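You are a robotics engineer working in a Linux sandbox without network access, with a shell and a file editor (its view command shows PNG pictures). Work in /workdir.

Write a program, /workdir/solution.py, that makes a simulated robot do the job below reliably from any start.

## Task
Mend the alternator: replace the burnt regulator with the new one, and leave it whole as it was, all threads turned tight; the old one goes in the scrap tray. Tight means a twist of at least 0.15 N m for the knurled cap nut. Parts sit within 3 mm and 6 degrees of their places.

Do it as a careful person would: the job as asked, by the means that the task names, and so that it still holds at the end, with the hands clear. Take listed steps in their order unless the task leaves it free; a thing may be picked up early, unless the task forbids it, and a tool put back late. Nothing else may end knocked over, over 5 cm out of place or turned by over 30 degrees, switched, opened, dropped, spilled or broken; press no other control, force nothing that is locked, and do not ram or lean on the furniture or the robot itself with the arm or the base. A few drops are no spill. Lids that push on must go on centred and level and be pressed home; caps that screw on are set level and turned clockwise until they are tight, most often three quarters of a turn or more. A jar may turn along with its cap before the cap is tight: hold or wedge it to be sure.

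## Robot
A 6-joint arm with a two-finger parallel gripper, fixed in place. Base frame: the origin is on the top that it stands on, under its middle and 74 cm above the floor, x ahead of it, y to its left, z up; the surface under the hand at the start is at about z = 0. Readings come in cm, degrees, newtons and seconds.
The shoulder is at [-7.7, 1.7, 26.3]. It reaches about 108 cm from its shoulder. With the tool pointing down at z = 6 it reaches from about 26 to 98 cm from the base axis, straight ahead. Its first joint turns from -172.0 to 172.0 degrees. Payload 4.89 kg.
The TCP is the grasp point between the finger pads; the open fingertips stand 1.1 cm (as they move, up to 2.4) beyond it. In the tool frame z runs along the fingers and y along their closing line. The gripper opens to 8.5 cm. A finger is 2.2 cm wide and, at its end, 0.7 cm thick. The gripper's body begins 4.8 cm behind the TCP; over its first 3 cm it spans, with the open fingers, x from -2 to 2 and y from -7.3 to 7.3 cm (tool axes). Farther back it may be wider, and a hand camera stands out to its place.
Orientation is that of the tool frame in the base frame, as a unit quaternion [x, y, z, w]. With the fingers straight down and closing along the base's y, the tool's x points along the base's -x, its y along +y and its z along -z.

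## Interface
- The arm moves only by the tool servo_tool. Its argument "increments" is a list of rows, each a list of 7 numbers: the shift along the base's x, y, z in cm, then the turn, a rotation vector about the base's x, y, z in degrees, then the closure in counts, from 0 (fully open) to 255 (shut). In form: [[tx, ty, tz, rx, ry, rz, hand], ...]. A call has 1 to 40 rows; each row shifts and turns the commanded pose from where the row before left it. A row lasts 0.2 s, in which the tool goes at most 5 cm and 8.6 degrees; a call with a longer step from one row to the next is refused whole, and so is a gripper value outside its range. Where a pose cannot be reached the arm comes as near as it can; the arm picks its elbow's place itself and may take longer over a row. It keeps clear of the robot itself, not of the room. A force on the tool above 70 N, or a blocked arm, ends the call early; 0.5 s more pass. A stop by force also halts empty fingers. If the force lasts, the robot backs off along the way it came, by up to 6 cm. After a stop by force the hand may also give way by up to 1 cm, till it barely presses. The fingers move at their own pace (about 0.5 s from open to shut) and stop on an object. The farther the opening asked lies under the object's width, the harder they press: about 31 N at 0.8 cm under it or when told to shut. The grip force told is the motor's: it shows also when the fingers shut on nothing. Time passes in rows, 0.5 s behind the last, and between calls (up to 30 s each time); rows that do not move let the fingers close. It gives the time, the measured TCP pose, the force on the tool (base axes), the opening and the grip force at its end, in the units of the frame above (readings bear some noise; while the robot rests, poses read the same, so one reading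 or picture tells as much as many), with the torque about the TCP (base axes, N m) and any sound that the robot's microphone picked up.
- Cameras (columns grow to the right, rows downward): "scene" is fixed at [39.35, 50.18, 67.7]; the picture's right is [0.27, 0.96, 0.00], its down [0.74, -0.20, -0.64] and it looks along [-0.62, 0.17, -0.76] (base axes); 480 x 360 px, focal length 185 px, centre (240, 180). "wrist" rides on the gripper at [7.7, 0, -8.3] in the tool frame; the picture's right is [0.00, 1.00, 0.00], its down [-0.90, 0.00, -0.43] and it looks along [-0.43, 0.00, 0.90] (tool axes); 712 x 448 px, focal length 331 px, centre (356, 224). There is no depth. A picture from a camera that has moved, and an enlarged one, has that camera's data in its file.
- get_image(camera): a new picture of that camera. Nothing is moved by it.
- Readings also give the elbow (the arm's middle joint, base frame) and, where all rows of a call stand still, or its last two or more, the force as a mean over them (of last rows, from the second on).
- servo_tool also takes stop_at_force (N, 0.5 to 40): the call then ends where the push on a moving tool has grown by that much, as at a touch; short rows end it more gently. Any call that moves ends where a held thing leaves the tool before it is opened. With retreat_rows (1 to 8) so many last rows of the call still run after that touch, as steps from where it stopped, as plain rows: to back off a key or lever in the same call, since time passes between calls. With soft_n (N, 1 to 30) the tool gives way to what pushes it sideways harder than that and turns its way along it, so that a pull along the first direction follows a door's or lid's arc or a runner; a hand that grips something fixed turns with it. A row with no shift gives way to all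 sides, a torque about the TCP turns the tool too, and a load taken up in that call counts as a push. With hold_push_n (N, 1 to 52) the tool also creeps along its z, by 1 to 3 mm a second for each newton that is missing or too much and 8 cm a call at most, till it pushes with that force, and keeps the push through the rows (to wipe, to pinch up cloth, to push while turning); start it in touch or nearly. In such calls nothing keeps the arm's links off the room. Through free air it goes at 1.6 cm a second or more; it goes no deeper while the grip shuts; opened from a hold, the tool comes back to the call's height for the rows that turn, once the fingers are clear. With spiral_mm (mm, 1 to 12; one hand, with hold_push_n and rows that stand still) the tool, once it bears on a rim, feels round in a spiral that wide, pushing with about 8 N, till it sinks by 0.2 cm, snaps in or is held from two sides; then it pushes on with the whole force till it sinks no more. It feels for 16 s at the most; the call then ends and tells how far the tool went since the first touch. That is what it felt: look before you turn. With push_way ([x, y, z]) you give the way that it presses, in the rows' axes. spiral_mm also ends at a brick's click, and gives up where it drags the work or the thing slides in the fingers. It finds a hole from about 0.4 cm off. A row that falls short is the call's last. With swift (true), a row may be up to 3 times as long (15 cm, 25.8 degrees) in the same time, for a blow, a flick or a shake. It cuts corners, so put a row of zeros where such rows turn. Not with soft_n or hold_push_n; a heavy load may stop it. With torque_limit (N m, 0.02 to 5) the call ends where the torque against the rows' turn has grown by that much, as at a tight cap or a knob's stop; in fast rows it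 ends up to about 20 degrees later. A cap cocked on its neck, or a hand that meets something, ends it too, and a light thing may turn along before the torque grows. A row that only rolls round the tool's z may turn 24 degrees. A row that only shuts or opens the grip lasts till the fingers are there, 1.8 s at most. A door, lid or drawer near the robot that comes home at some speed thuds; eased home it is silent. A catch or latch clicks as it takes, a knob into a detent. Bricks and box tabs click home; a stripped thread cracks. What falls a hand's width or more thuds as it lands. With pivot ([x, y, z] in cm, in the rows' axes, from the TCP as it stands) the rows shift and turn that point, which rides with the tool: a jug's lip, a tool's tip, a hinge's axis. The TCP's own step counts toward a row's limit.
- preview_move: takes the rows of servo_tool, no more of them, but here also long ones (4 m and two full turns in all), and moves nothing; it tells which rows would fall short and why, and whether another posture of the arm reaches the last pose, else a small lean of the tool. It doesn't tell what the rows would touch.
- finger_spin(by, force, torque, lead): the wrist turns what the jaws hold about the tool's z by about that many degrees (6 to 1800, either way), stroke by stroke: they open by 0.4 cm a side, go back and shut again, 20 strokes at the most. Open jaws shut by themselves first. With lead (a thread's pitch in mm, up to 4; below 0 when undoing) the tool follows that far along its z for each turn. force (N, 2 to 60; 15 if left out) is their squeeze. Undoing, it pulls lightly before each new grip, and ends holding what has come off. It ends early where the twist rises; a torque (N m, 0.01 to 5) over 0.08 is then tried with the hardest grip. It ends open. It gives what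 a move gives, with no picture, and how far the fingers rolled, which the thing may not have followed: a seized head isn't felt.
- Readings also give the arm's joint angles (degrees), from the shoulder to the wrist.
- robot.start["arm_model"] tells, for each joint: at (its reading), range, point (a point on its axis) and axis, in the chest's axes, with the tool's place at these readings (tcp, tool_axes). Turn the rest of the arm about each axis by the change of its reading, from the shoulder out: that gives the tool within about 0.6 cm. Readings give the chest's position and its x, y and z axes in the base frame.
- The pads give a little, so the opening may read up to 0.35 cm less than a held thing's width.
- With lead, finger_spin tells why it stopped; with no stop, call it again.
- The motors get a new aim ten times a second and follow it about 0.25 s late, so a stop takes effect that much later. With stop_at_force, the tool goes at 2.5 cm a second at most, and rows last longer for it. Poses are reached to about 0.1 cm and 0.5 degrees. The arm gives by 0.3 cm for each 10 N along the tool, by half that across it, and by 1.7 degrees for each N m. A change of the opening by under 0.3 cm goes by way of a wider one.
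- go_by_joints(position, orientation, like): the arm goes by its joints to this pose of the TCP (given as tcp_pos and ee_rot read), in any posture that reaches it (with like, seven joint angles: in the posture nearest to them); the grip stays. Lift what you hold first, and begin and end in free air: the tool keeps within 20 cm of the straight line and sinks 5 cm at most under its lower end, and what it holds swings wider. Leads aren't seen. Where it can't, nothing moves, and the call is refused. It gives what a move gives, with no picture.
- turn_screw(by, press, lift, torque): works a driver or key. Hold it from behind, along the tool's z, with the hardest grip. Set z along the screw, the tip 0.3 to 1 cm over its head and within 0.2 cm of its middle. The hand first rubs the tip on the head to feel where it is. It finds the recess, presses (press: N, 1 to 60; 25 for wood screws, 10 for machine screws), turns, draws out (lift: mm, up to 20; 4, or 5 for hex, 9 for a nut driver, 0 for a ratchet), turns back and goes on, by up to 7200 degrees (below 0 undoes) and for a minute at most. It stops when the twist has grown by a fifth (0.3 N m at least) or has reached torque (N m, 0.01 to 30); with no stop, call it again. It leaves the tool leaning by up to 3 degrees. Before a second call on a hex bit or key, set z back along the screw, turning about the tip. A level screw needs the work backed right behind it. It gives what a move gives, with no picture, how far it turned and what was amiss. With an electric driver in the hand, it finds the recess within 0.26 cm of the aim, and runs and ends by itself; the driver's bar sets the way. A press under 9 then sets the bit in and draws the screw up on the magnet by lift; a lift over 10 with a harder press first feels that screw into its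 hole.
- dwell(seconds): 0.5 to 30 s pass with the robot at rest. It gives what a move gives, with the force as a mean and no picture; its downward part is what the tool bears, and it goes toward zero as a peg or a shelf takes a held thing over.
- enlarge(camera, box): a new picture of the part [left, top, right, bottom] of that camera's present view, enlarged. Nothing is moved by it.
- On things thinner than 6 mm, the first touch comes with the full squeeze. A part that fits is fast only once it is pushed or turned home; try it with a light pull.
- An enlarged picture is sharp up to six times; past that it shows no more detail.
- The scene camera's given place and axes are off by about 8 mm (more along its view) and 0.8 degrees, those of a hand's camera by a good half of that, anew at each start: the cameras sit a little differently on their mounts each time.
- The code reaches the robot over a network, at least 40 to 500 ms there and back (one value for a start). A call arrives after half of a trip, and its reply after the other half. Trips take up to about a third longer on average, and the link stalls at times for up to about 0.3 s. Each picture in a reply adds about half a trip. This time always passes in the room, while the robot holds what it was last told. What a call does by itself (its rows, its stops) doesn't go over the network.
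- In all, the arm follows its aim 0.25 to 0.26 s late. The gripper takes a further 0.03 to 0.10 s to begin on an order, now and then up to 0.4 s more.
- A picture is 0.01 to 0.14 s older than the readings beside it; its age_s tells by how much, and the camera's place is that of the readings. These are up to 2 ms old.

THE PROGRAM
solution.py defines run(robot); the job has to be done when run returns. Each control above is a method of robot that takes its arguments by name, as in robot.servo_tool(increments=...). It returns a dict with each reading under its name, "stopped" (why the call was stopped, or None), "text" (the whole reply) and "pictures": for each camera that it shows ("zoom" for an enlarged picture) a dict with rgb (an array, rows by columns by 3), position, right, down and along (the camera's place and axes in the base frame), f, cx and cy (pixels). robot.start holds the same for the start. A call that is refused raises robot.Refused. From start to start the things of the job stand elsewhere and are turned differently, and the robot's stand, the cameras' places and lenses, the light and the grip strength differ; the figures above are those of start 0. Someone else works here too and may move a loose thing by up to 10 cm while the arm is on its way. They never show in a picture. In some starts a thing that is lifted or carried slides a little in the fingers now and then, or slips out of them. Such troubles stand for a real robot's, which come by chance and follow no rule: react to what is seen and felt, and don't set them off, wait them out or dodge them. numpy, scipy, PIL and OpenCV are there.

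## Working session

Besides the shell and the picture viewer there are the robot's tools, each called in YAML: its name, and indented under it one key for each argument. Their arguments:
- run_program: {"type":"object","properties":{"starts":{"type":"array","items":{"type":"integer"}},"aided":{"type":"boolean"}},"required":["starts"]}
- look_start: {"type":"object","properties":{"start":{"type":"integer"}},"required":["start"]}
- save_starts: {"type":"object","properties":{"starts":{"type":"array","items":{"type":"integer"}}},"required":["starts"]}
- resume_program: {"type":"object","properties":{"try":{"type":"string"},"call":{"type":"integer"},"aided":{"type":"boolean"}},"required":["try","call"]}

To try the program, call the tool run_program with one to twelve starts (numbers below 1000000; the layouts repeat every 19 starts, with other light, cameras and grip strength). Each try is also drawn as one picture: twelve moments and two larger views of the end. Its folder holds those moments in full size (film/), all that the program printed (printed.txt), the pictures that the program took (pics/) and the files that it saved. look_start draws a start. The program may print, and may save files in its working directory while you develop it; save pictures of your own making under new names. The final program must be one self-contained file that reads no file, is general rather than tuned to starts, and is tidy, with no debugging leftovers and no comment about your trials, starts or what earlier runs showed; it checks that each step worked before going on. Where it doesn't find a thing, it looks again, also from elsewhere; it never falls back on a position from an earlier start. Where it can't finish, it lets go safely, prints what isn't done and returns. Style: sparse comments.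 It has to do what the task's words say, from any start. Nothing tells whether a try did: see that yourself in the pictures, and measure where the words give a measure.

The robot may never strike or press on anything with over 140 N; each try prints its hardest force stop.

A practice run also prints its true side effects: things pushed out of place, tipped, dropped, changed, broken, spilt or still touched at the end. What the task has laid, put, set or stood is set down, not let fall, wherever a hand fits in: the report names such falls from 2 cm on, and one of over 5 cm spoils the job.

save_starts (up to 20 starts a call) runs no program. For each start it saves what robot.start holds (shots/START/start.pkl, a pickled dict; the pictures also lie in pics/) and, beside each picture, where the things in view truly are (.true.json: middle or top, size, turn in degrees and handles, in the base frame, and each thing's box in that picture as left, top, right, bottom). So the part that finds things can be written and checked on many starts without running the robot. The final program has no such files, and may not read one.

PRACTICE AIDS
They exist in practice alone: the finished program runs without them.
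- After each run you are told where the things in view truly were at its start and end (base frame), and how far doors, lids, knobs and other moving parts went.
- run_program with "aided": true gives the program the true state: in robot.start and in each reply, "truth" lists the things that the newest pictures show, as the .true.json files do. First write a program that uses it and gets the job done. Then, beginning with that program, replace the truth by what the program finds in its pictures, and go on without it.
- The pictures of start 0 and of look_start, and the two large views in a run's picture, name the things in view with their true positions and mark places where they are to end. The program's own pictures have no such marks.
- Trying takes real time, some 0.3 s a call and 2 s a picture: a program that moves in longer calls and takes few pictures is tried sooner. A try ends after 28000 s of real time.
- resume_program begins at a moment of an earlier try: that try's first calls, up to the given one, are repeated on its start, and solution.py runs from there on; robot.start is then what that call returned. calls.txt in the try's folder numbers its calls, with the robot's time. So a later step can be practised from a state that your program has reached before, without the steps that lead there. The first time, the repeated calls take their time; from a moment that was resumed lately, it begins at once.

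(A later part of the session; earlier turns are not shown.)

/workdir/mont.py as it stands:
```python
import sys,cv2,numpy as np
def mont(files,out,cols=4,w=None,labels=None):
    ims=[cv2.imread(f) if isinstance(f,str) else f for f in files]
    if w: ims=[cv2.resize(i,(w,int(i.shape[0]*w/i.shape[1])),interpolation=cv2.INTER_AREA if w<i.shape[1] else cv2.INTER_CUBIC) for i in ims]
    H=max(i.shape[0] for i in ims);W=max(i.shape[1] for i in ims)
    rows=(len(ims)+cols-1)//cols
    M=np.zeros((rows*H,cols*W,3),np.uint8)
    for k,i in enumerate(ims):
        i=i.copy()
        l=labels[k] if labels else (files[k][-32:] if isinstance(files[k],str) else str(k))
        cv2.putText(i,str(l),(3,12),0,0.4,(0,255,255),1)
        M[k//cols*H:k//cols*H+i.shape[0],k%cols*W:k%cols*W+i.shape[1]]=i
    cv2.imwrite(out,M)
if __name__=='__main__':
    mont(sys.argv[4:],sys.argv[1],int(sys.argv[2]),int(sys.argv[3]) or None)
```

View /workdir/tmp/sc.png

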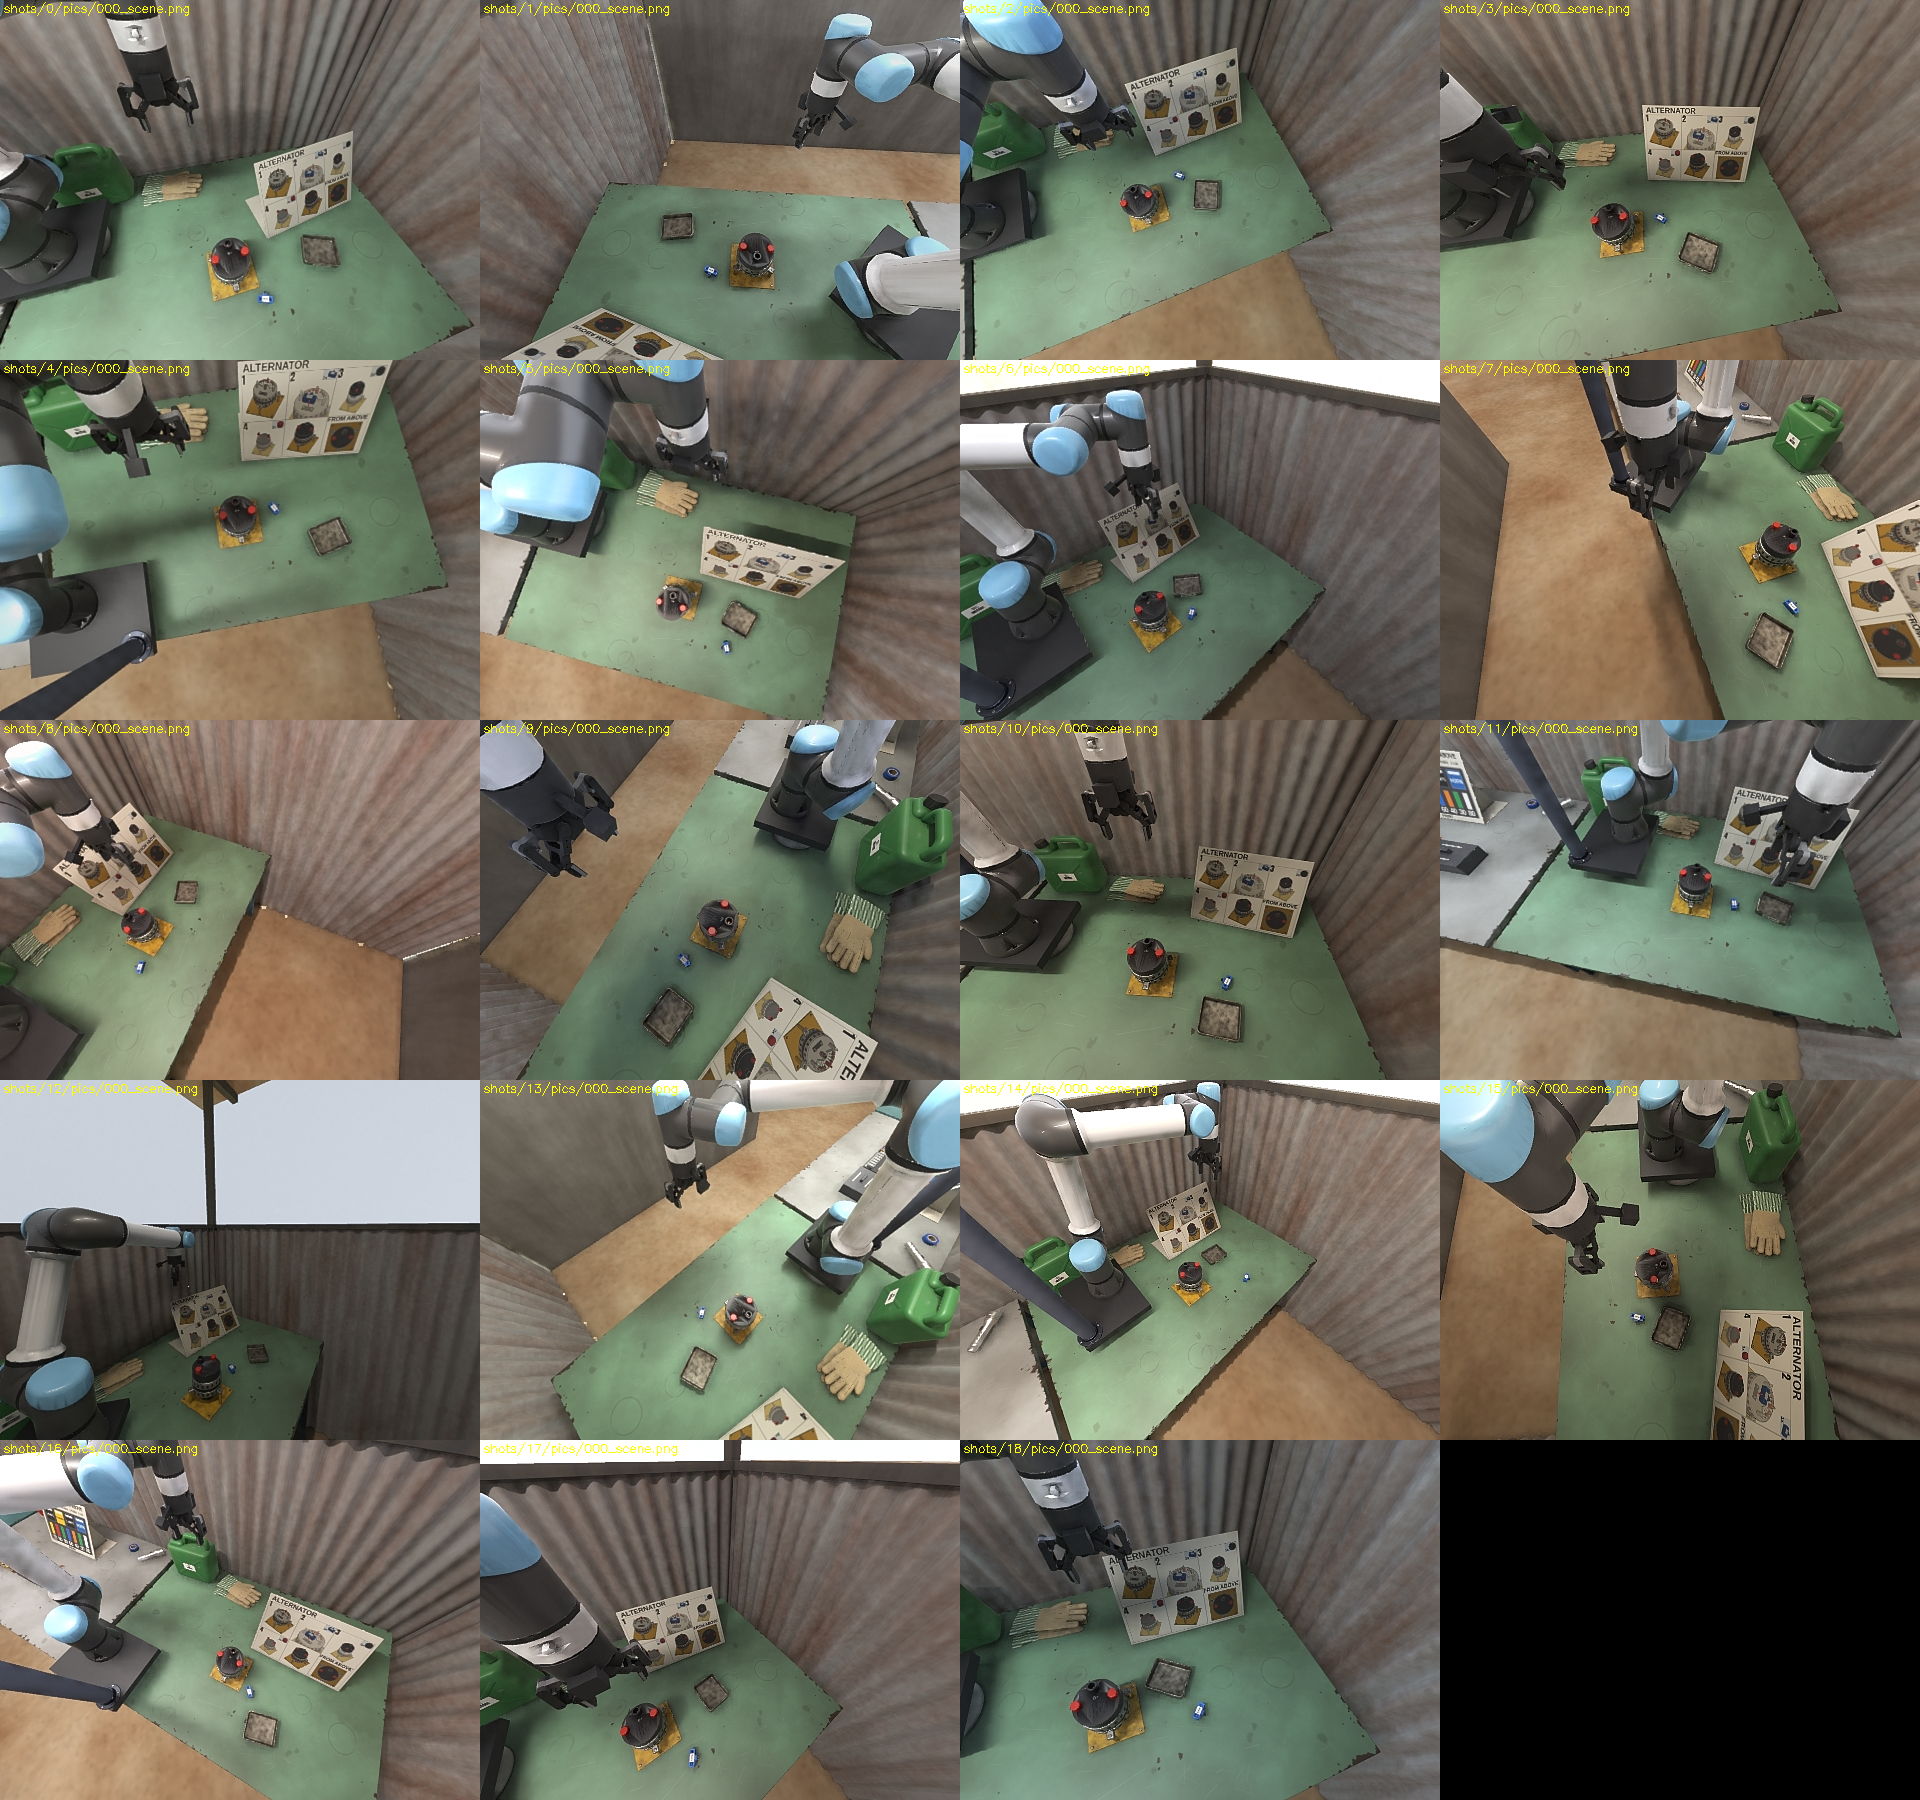

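View /workdir/tmp/wr.png

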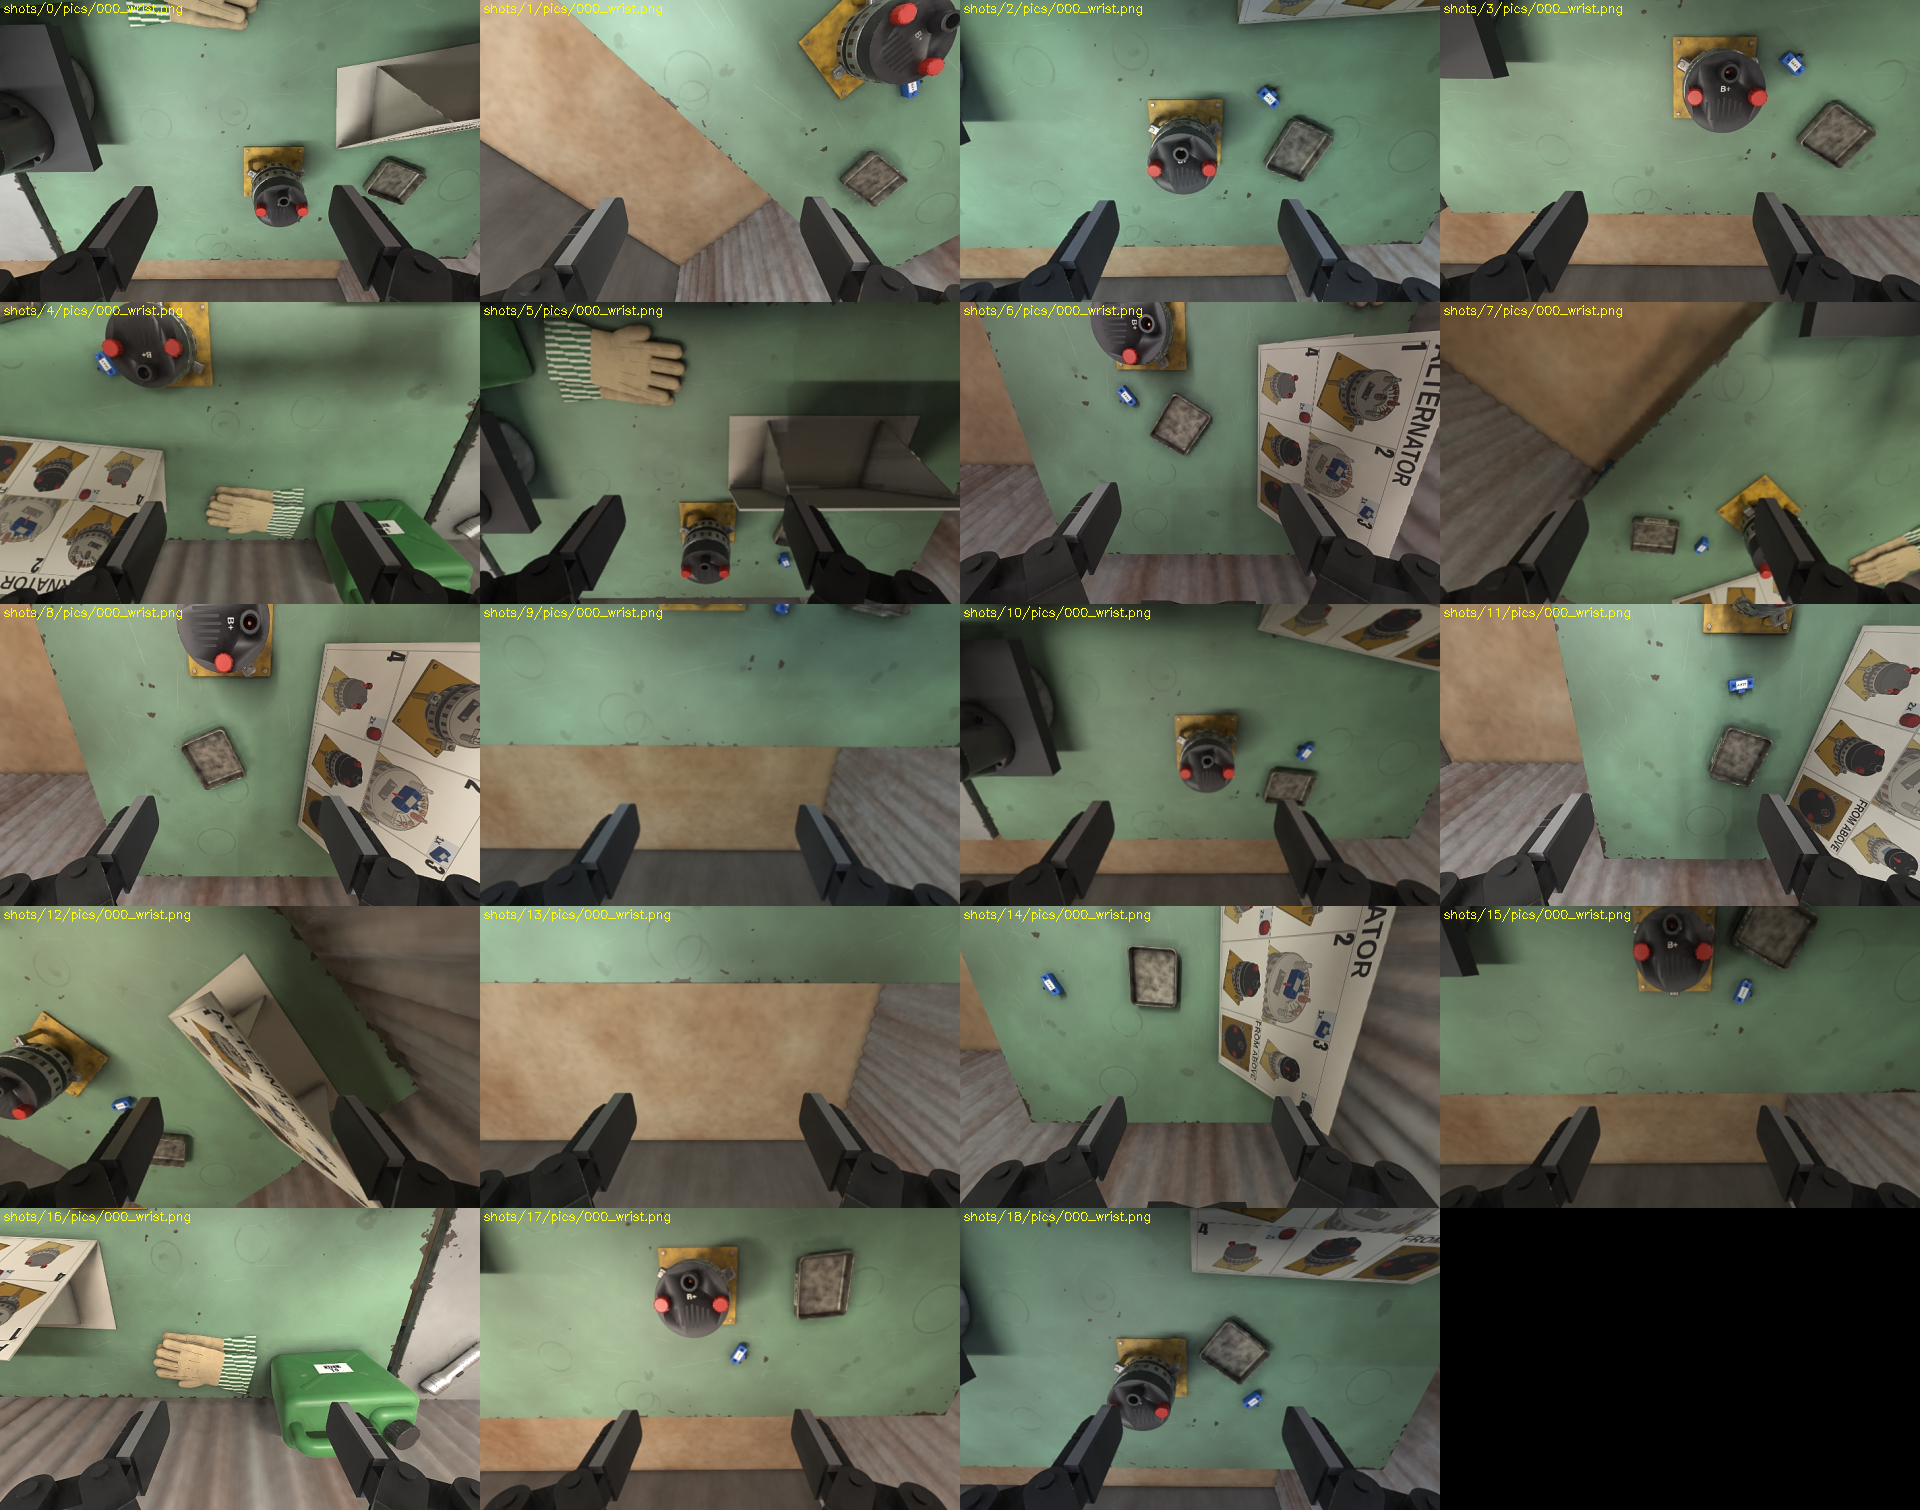

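```bash
cd /workdir; cat > tab.py <<'E'
import json,pickle,numpy as np
for s in range(19):
    th={}
    for c in ('scene','wrist'):
        for t in json.load(open(f'shots/{s}/pics/000_{c}.true.json'))['things']:
            th[t['name']]=t
    cv=th['alternator cover']; C=np.array(cv['centre'][:2]); a=np.radians(cv['yaw'])
    R=np.array([[np.cos(a),np.sin(a)],[-np.sin(a),np.cos(a)]])
    d=pickle.load(open(f'shots/{s}/start.pkl','rb'))
    o=f"{s} alt {C} {cv['yaw']} | robot {np.round(R@-C)} cam {np.round(R@(d['pictures']['scene']['position'][:2]-C))}"
    for n,t in th.items():
        if n in('alternator cover','knurled cap nut','scrap tray'):continue
        p=np.array((t.get('centre') or t['top'])[:2])
        o+=f" {n[:7]} {np.round(R@(p-C))} {(t['yaw']-cv['yaw']+180)%360-180:.0f}"
    print(o, d['joint angles'])
E
python3 tab.py
cat > solution.py <<'E'
import numpy as np, cv2
from scipy.spatial.transform import Rotation as Rot
def tool_R(yaw,pitch=0):
    return (Rot.from_euler('z',yaw,degrees=True)*Rot.from_quat([0,1,0,0])*Rot.from_euler('y',pitch,degrees=True))
def run(robot):
    st={'r':robot.start}
    def go(p,R,g=0):
        r=st['r']; d=np.array(p)-r['tcp_pos']; w=(R*Rot.from_quat(r['ee_rot']).inv()).as_rotvec(degrees=True)
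        n=int(max(np.linalg.norm(d)/4,np.linalg.norm(w)/8))+1
        st['r']=robot.servo_tool(increments=[[*map(float,d/n),*map(float,w/n),g]]*n+[[0]*6+[g]])
        print(st['r']['text']); print(st['r'].keys(), st['r']['pictures'].keys())
    print(robot.start.get('truth'))
    robot.enlarge(camera='scene',box=[200,100,325,190])
    go([16.5,60,37],tool_R(0))
    go([16.5,72,30],tool_R(180,-35))
    r=robot.get_image(camera='wrist'); print(r['text'])
    for b in ([150,0,390,160],[330,0,570,160],[150,130,390,290],[330,130,570,290]):
        robot.enlarge(camera='wrist',box=b)
    go([16.5,47,30],tool_R(0))
    go([20,47,22],tool_R(0))
    r=robot.get_image(camera='wrist'); print(r['text'])
    r=robot.enlarge(camera='wrist',box=[200,0,520,280]); print(r['text'],{k:(v if k!='rgb' else v.shape) for k,v in r['pictures']['zoom'].items()})
    go([16.5,47,22],tool_R(90))
    robot.enlarge(camera='wrist',box=[200,80,520,360])
    go([22,47,20],tool_R(180,-30))
    r=robot.get_image(camera='wrist')
    robot.enlarge(camera='wrist',box=[200,80,520,360])
    print(r.get('truth'))
E
```

```text
0 alt [21.5 52. ] 90.0 | robot [-52.  21.] cam [ -2. -18.] regulat [  8. -11.] -19 alt scr [32. -2.] -21 [82.8, -9.0, 0.0, 100.5, 91.6, 90.0, 82.8]
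1 alt [37.8 21.6] 45.0 | robot [-42.  11.] cam [ 9. 31.] regulat [14.  4.] -18 alt scr [ 29. -13.] 10 [-25.7, -15.4, 0.0, 111.5, 96.1, 90.0, -25.8]
2 alt [16.5 52. ] 90.0 | robot [-52.  16.] cam [ 13. -23.] regulat [16.  8.] -42 alt scr [24. -3.] 67 [74.4, 5.9, 0.0, 95.2, 101.1, 90.0, 74.4]
3 alt [16.5 47. ] 90.0 | robot [-47.  16.] cam [ 18. -23.] regulat [14.  3.] -38 alt scr [ 26. -11.] -31 [55.5, -11.9, 0.0, 111.7, 99.8, 90.0, 55.4]
4 alt [ 23.5 -52. ] -90.0 | robot [-52. -23.] cam [ -2. -18.] regulat [13.  3.] -64 alt scr [ 29. -10.] 12 [-74.1, -7.4, 0.0, 102.1, 94.6, 90.0, -74.1]
5 alt [21.5 52. ] 90.0 | robot [-52.  21.] cam [13. 17.] regulat [ 23. -14.] 115 alt scr [25. -2.] -16 work gl [-16.  41.] -8 leaflet [26. 21.] 0 [98.1, 10.1, 0.0, 86.3, 96.4, 90.0, 98.1]
6 alt [ 37.  -21.5] 0.0 | robot [-37.  22.] cam [-15. -43.] regulat [13. -6.] -144 alt scr [20.  6.] -33 leaflet [22. 34.] 6 [-33.6, -12.5, 0.0, 103.3, 90.9, 90.0, -33.6]
7 alt [ 53.4 -20.2] -45.0 | robot [-52. -23.] cam [ 22. -41.] regulat [18. -2.] 13 alt scr [ 23. -14.] -53 [-84.0, -9.4, 0.0, 110.1, 100.6, 90.0, -84.0]
8 alt [ 52.  -16.5] 0.0 | robot [-52.  16.] cam [-12. -48.] regulat [-13.  -5.] 19 alt scr [24. -4.] 24 leaflet [23. 26.] 0 [-27.9, 10.6, 0.0, 90.4, 101.0, 90.0, -27.9]
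9 alt [11.5 52. ] 90.0 | robot [-52.  11.] cam [13.  6.] regulat [14. -6.] 70 alt scr [29. -3.] -11 [51.2, 15.1, 0.0, 82.2, 97.4, 90.0, 51.2]
10 alt [11.5 47. ] 90.0 | robot [-47.  11.] cam [ 18. -28.] regulat [25. -2.] 62 alt scr [ 23. -13.] -8 [83.9, -6.7, 0.0, 96.2, 89.5, 90.0, 83.9]
11 alt [ 37.  -21.5] 0.0 | robot [-37.  22.] cam [  3. -43.] regulat [16.  0.] -81 alt scr [31.  1.] -17 [-47.9, 11.0, 0.0, 89.1, 100.1, 90.0, -47.9]
12 alt [41.4 18. ] 45.0 | robot [-42.  17.] cam [-48. -47.] regulat [17. -1.] -118 alt scr [32. -6.] 38 leaflet [33. 31.] -9 [57.5, 15.7, 0.0, 82.7, 98.4, 90.0, 57.5]
13 alt [11.5 47. ] 90.0 | robot [-47.  11.] cam [18.  6.] regulat [ 10. -12.] -147 alt scr [24.  2.] 19 [28.3, 6.9, 0.0, 95.6, 102.5, 90.0, 28.3]
14 alt [ 37.  -21.5] 0.0 | robot [-37.  22.] cam [-32. -43.] regulat [ 25. -15.] -156 alt scr [23.  8.] -4 leaflet [23. 32.] 1 [-16.9, 9.4, 0.0, 81.8, 91.1, 90.0, -16.9]
15 alt [11.5 47. ] 90.0 | robot [-47.  11.] cam [18.  7.] regulat [14. -8.] -110 alt scr [18.  4.] -26 [58.6, -1.6, 0.0, 98.0, 96.4, 90.0, 58.6]
16 alt [ 23.5 -52. ] -90.0 | robot [-52. -23.] cam [ 13. -18.] regulat [12. -6.] -51 alt scr [ 21. -16.] 11 jerry c [-46.  44.] 4 [-48.5, -4.1, 0.0, 94.5, 90.4, 90.0, -48.5]
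17 alt [16.5 52. ] 90.0 | robot [-52.  16.] cam [ 14. -23.] regulat [  8. -14.] -120 alt scr [24.  0.] -84 [64.1, 9.0, 0.0, 89.0, 98.0, 90.0, 64.1]
18 alt [16.5 47. ] 90.0 | robot [-47.  16.] cam [ 18. -23.] regulat [23. -8.] -136 alt scr [18.  5.] 143 leaflet [30. 30.] -2 [82.6, 10.5, 0.0, 89.4, 99.9, 90.0, 82.6]
```

run_program:
  starts: [3]
  aided: true

```text
start 3: the program ran to its end; ended at 26 s after 17 calls; force stops 0; side effects: none; picture: runs/002_start3/film.png
truly, at the start (base frame, cm): regulator middle [13.2, 61.4, 1.1], turned 52.0 degrees; alternator cover middle [16.5, 47.0, 13.7], turned 90.0 degrees; knurled cap nut middle [16.5, 42.8, 14.9], turned 90.0 degrees; knurled cap nut middle [16.5, 51.2, 14.9], turned 90.0 degrees; alt scrap top [27.4, 73.1, 0.4], turned 59.0 degrees
truly, at the end (base frame, cm): regulator middle [13.2, 61.4, 1.1], turned 52.0 degrees; alternator cover middle [16.5, 47.0, 13.7], turned 90.0 degrees; knurled cap nut middle [16.5, 42.8, 14.9], turned 90.0 degrees; knurled cap nut middle [16.5, 51.2, 14.9], turned 90.0 degrees; alt scrap top [27.4, 73.1, 0.4], turned 59.0 degrees; scrap tray middle [27.4, 73.1, 1.4], turned 59.0 degrees
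 turn about the tool's z of", 'chest position', 'chest axes', 'truth', 'pictures']) dict_keys([])
taken
1.60 times; it has an f, cx and cy of its own {'position': array([12.49, 46.87, 30.36]), 'right': array([-0.0019,  1.    ,  0.0013]), 'down': array([0.9029, 0.0012, 0.4297]), 'along': array([ 0.4297,  0.0019, -0.9029]), 'f': 530.3, 'cx': 349.6, 'cy': 358.4, 'age_s': 0.044, 'rgb': (448, 712, 3)}
time: 20.1
tcp_pos: [16.47, 46.98, 22.16]
ee_rot: [-0.707, 0.708, 0.001, 0.001]
wrist_force: [-0.3, 1.6, 0.0]
ft_torque: [0.0, 0.05, 0.0]
gripper_width: 8.49
grip_force: 0.0
joint angles: [61.2, 5.3, 0.0, 119.3, 124.6, 90.0, -28.7]
elbow: [7.35, 3.85, 68.81]
joints allow a turn about the tool's z of: [200.0, -140.0]
chest position: [0.01, 0.0, 26.31]
chest axes: [[1.0, 0.0, 0.0], [0.0, 1.0, 0.0], [0.0, 0.0, 1.0]]
dict_keys(['stopped', 'text', 'time', 'tcp_pos', 'ee_rot', 'wrist_force', 'ft_torque', 'gripper_width', 'grip_force', 'joint angles', 'elbow', "joints allow a turn about the tool's z of", 'chest position', 'chest axes', 'truth', 'pictures']) dict_keys([])
time: 24.2
tcp_pos: [22.06, 47.0, 19.93]
ee_rot: [0.965, -0.001, -0.261, 0.0]
wrist_force: [-0.2, 0.3, 0.0]
ft_torque: [0.01, 0.0, -0.01]
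gripper_width: 8.49
grip_force: 0.1
joint angles: [44.9, 16.1, 0.0, 108.9, 102.6, 69.2, -139.2]
elbow: [13.98, 8.85, 67.05]
joints allow a turn about the tool's z of: [310.0, -30.0]
chest position: [0.01, 0.0, 26.31]
chest axes: [[1.0, 0.0, 0.0], [0.0, 1.0, 0.0], [0.0, 0.0, 1.0]]
dict_keys(['stopped', 'text', 'time', 'tcp_pos', 'ee_rot', 'wrist_force', 'ft_torque', 'gripper_width', 'grip_force', 'joint angles', 'elbow', "joints allow a turn about the tool's z of", 'chest position', 'chest axes', 'truth', 'pictures']) dict_keys([])
[{'name': 'regulator', 'centre': [13.2, 61.4, 1.1], 'size': [4.4, 2.4, 2.2], 'yaw': 52.0, 'tilt': 0, 'foot_top_z': [0.0, 2.2]}, {'name': 'alternator cover', 'centre': [16.5, 47.0, 13.7], 'size': [11.0, 11.0, 5.3], 'yaw': 90.0, 'tilt': 0, 'foot_top_z': [11.0, 16.3]}, {'name': 'knurled cap nut', 'centre': [16.5, 42.8, 14.9], 'size': [2.2, 2.2, 1.6], 'yaw': 90.0, 'tilt': 0, 'foot_top_z': [14.1, 15.7]}, {'name': 'knurled cap nut', 'centre': [16.5, 51.2, 14.9], 'size': [2.2, 2.2, 1.6], 'yaw': 90.0, 'tilt': 0, 'foot_top_z': [14.1, 15.7]}, {'name': 'alt scrap', 'top': [27.4, 73.1, 0.4], 'size': [11.4, 9.4], 'yaw': 59.0}, {'name': 'scrap tray', 'centre': [27.4, 73.1, 1.4], 'size': [12.0, 10.0, 2.8], 'yaw': 59.0, 'tilt': 0, 'foot_top_z': [0.0, 2.8]}]
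```

```bash
cd /workdir; ls runs/002_start3 runs/002_start3/pics; cat runs/002_start3/calls.txt | cut -c1-200; python3 mont.py tmp/a.png 2 0 $(ls runs/002_start3/pics/*.png | sed -n 3,8p);  python3 mont.py tmp/b.png 2 0 $(ls runs/002_start3/pics/*.png | sed -n '9,$p')
```

```text
runs/002_start3:
calls.txt
film
film.png
pics
printed.txt
solution.py

runs/002_start3/pics:
000_scene.json
000_scene.png
000_wrist.json
000_wrist.png
001_zoom.json
001_zoom.png
005_wrist.json
005_wrist.png
006_zoom.json
006_zoom.png
007_zoom.json
007_zoom.png
008_zoom.json
008_zoom.png
009_zoom.json
009_zoom.png
013_wrist.json
013_wrist.png
014_zoom.json
014_zoom.png
017_zoom.json
017_zoom.png
019_wrist.json
019_wrist.png
020_zoom.json
020_zoom.png
1 0.2 s enlarge
2 2.5 s servo_tool
3 6.6 s servo_tool
4 7.0 s get_image
5 7.6 s enlarge
6 8.2 s enlarge
7 8.8 s enlarge
8 9.4 s enlarge
9 13.7 s servo_tool
10 15.4 s servo_tool
11 15.8 s get_image
12 16.4 s enlarge
13 20.1 s servo_tool
14 20.5 s enlarge
15 24.2 s servo_tool
16 24.6 s get_image
17 25.2 s enlarge
```

View /workdir/tmp/a.png

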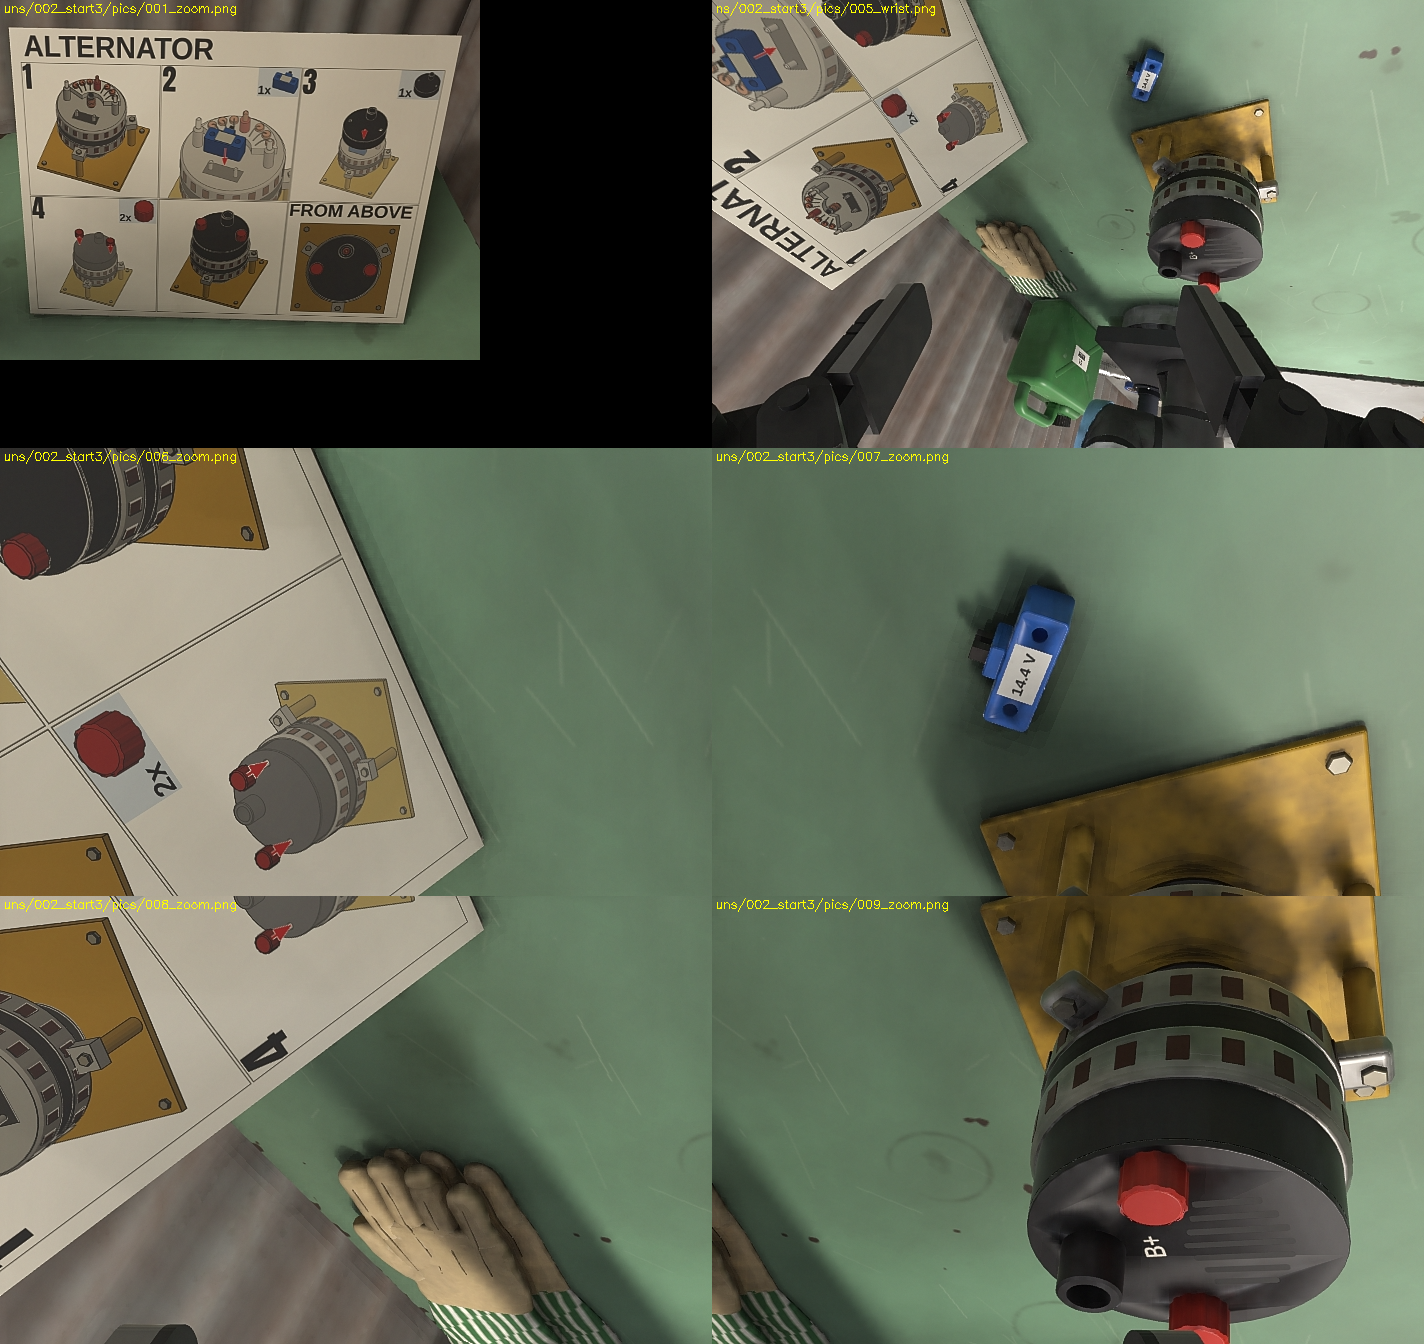

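View /workdir/tmp/b.png

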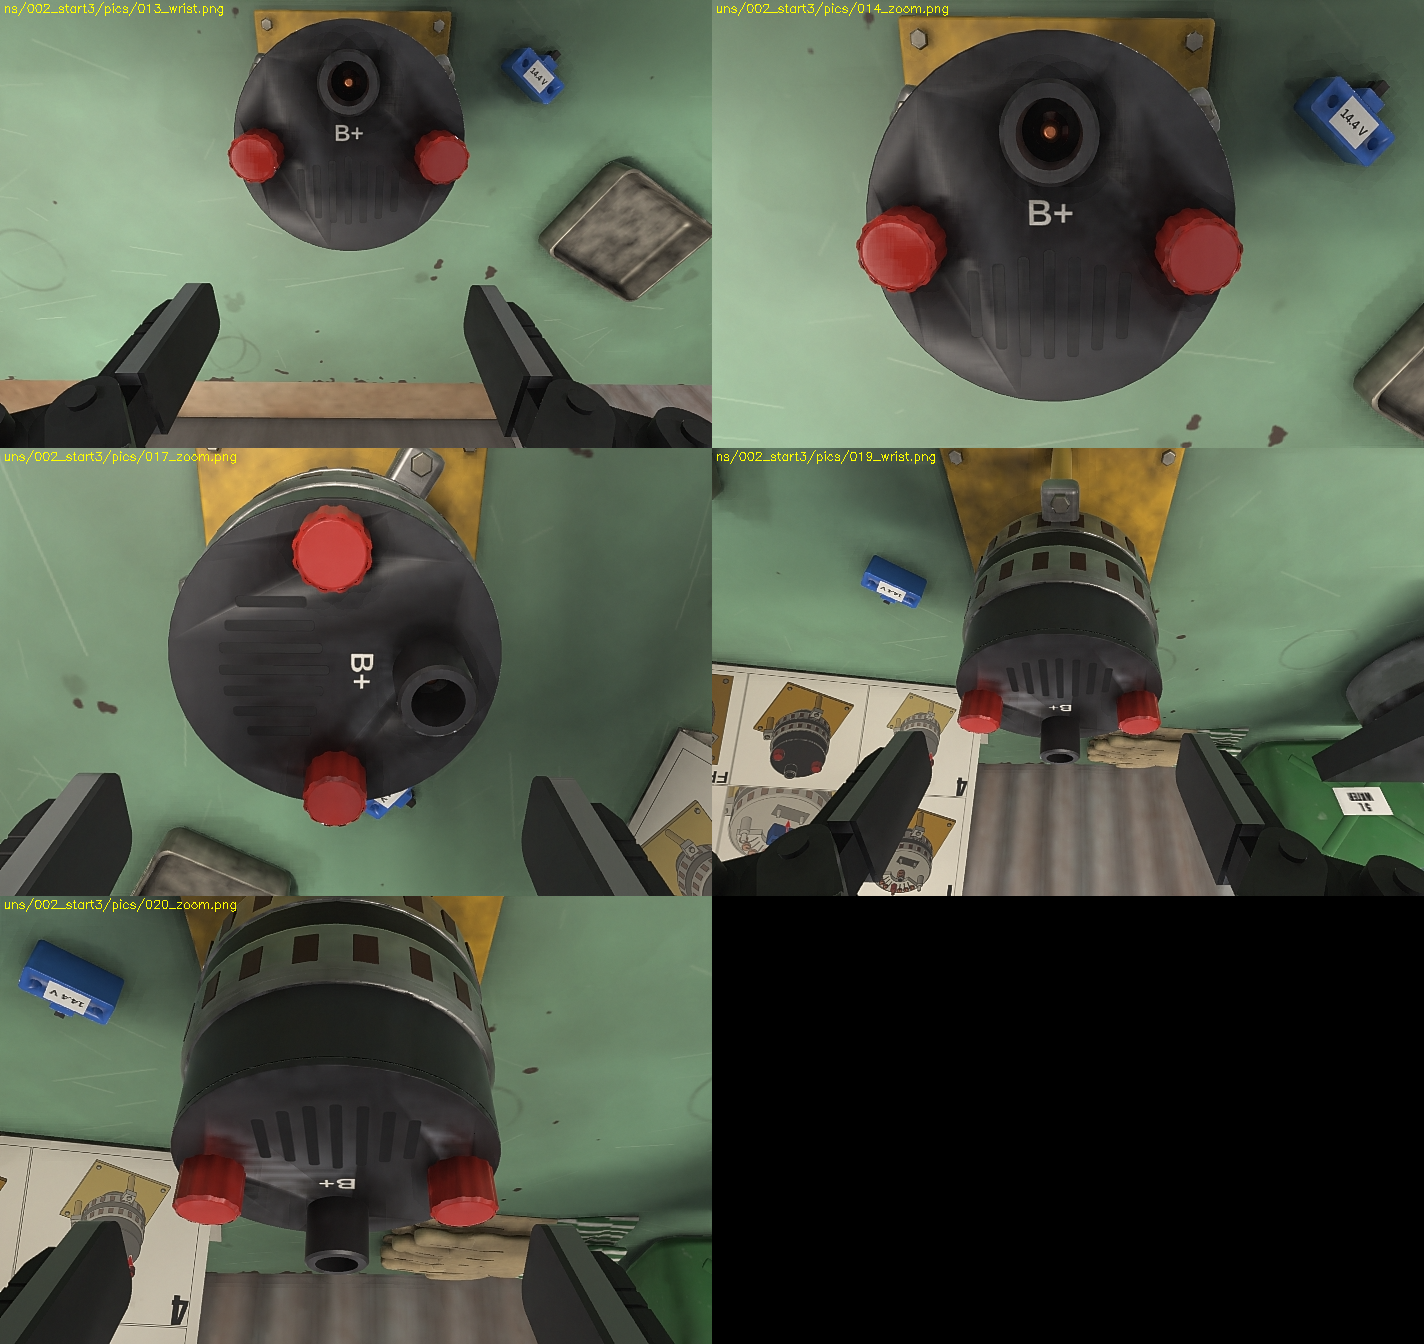

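```bash
cd /workdir; cat > lib0.py <<'E'
import numpy as np, cv2, pickle
from scipy.spatial.transform import Rotation as Rot
def tool_R(yaw,pitch=0):
    return (Rot.from_euler('z',yaw,degrees=True)*Rot.from_quat([0,1,0,0])*Rot.from_euler('y',pitch,degrees=True))
def cnt(w): return float(np.clip(255*(1-w/8.5),0,255))
class A:
    def __init__(s,robot,g=0):
        s.rb=robot; s.r=robot.start; s.g=g; s.n=0
    def log(s,tag):
        r=s.r
        known=('time','tcp_pos','ee_rot','wrist_force','ft_torque','gripper_width','grip_force','joint angles','elbow','chest','joints allow')
        extra=[l for l in r['text'].split('\n') if not l.startswith(known)]
        e=(Rot.from_quat(r['ee_rot'])*Rot.from_quat([0,1,0,0]).inv()).as_euler('zyx',degrees=True)
        print(tag,r['time'],r['tcp_pos'],np.round(e,2),'F',r['wrist_force'],'T',r['ft_torque'],'w',r['gripper_width'],r['grip_force'],'q7',r['joint angles'][6],r['stopped'],extra)
    def rows(s,rows,tag='',**k):
        s.r=s.rb.servo_tool(increments=[[float(x) for x in r] for r in rows],**k); s.log(tag)
    def go(s,p,R=None,tag='go',v=4,hold=1,**k):
        r=s.r; d=np.array(p)-r['tcp_pos']; w=np.zeros(3) if R is None else (R*Rot.from_quat(r['ee_rot']).inv()).as_rotvec(degrees=True)
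        n=int(max(np.linalg.norm(d)/v,np.linalg.norm(w)/8))+1
        s.rows([[*(d/n),*(w/n),s.g]]*n+[[0]*6+[s.g]]*hold,tag,**k)
    def by(s,d,**k): s.go(np.array(s.r['tcp_pos'])+d,**k)
    def grip(s,w):
        s.g=cnt(w); s.rows([[0]*6+[s.g]]*2,'grip %.1f'%w)
    def spin(s,**k):
        s.r=s.rb.finger_spin(**k); s.log('spin %s'%k)
    def pic(s,box=None,cam='wrist',names=()):
        r=s.rb.enlarge(camera=cam,box=box) if box else s.rb.get_image(camera=cam)
        s.r=r
        s.n+=1
        pickle.dump(r,open('r%03d.pkl'%s.n,'wb'))
        for t in r.get('truth',[]):
            if any(n in t['name'] for n in names): print('   TRUTH',{k:v for k,v in t.items() if k!='box'})
        return r
E
cat lib0.py > solution.py; cat >> solution.py <<'E'
def run(robot):
    a=A(robot)
    a.pic([203,114,255,153],'scene'); a.pic([236,114,288,153],'scene')
    a.grip(3.6)
    a.go([16.5,42.8,22],tool_R(90))
    a.rows([[0]*6+[a.g]]*3,'still')
    a.go([16.5,42.8,22],tool_R(90))
    a.go([16.5,42.8,22],tool_R(90))
    a.pic()
    a.go([16.5,42.8,15.5],tool_R(90),v=0.3,stop_at_force=4)
    a.rows([[0]*6+[a.g]]*3,'still')
    a.go([16.5,42.8,16.8],tool_R(90))
    a.pic(names=['nut'])
    for i in range(3):
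        a.spin(by=-1800,lead=-1.0,force=25)
        a.pic(names=['nut'])
        if a.r['grip_force']>3: break
    a.by([0,0,3],v=0.5)
    a.pic(names=['nut'])
    a.pic([236,200,476,400])
E
```

```text
(no output)
```

run_program:
  starts: [3]
  aided: true

```text
start 3: the program crashed; ended at 11 s after 8 calls; force stops 0; side effects: none; picture: runs/003_start3/film.png
truly, at the start (base frame, cm): regulator middle [13.2, 61.4, 1.1], turned 52.0 degrees; alternator cover middle [16.5, 47.0, 13.7], turned 90.0 degrees; knurled cap nut middle [16.5, 42.8, 14.9], turned 90.0 degrees; knurled cap nut middle [16.5, 51.2, 14.9], turned 90.0 degrees; alt scrap top [27.4, 73.1, 0.4], turned 59.0 degrees
truly, at the end (base frame, cm): regulator middle [13.2, 61.4, 1.1], turned 52.0 degrees; alternator cover middle [16.5, 47.0, 13.7], turned 90.0 degrees; knurled cap nut middle [16.5, 42.8, 14.9], turned 90.0 degrees; knurled cap nut middle [16.5, 51.2, 14.9], turned 90.0 degrees; alt scrap top [27.4, 73.1, 0.4], turned 59.0 degrees; scrap tray middle [27.4, 73.1, 1.4], turned 59.0 degrees
grip 3.6 2.7 [17.56, 40.42, 37.0] [ 0.  0. -0.] F [0.3, 0.2, -0.2] T [0.05, 0.01, 0.0] w 3.6 0.0 q7 55.4 None ['mean force: [-0.18, -0.04, -0.02]']
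go 6.2 [16.46, 42.92, 22.11] [ 8.992e+01 -8.000e-02  8.000e-02] F [0.2, -0.5, -0.1] T [0.04, -0.02, -0.01] w 3.6 0.0 q7 -31.2 None []
still 7.7 [16.46, 42.92, 22.12] [89.84 -0.16 -0.  ] F [-0.8, -0.1, 0.2] T [-0.01, -0.01, -0.02] w 3.6 0.1 q7 -31.1 None ['mean force: [-0.07, -0.07, 0.18]']
go 9.0 [16.52, 42.78, 21.9] [90.16  0.32 -0.  ] F [-0.1, 0.1, 0.3] T [-0.01, -0.03, -0.03] w 3.6 0.1 q7 -31.8 None []
go 10.2 [16.5, 42.79, 22.01] [ 9.016e+01 -2.400e-01 -8.000e-02] F [-0.9, 0.3, -0.1] T [0.02, -0.02, 0.01] w 3.6 0.2 q7 -31.6 None []
Traceback (most recent call last):
  File "solution.py", line 43, in run
    a.go([16.5,42.8,15.5],tool_R(90),v=0.3,stop_at_force=4)
    ~~~~^^^^^^^^^^^^^^^^^^^^^^^^^^^^^^^^^^^^^^^^^^^^^^^^^^^
  File "solution.py", line 18, in go
    r=s.r; d=np.array(p)-r['tcp_pos']; w=np.zeros(3) if R is None else (R*Rot.from_quat(r['ee_rot']).inv()).as_rotvec(degrees=True)
                         ~^^^^^^^^^^^
KeyError: 'tcp_pos'
```

```bash
cd /workdir; for f in lib0.py solution.py; do python3 - $f <<'E'
import sys
f=sys.argv[1]; s=open(f).read()
s=s.replace("        s.r=r\n        s.n+=1","        r['pose']={k:s.r[k] for k in ('tcp_pos','ee_rot','gripper_width','joint angles')}\n        s.n+=1").replace("import numpy as np, cv2, pickle\n","import numpy as np, cv2, pickle\nnp.set_printoptions(suppress=True)\n")
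open(f,'w').write(s)
E
done
```

```text
(no output)
```

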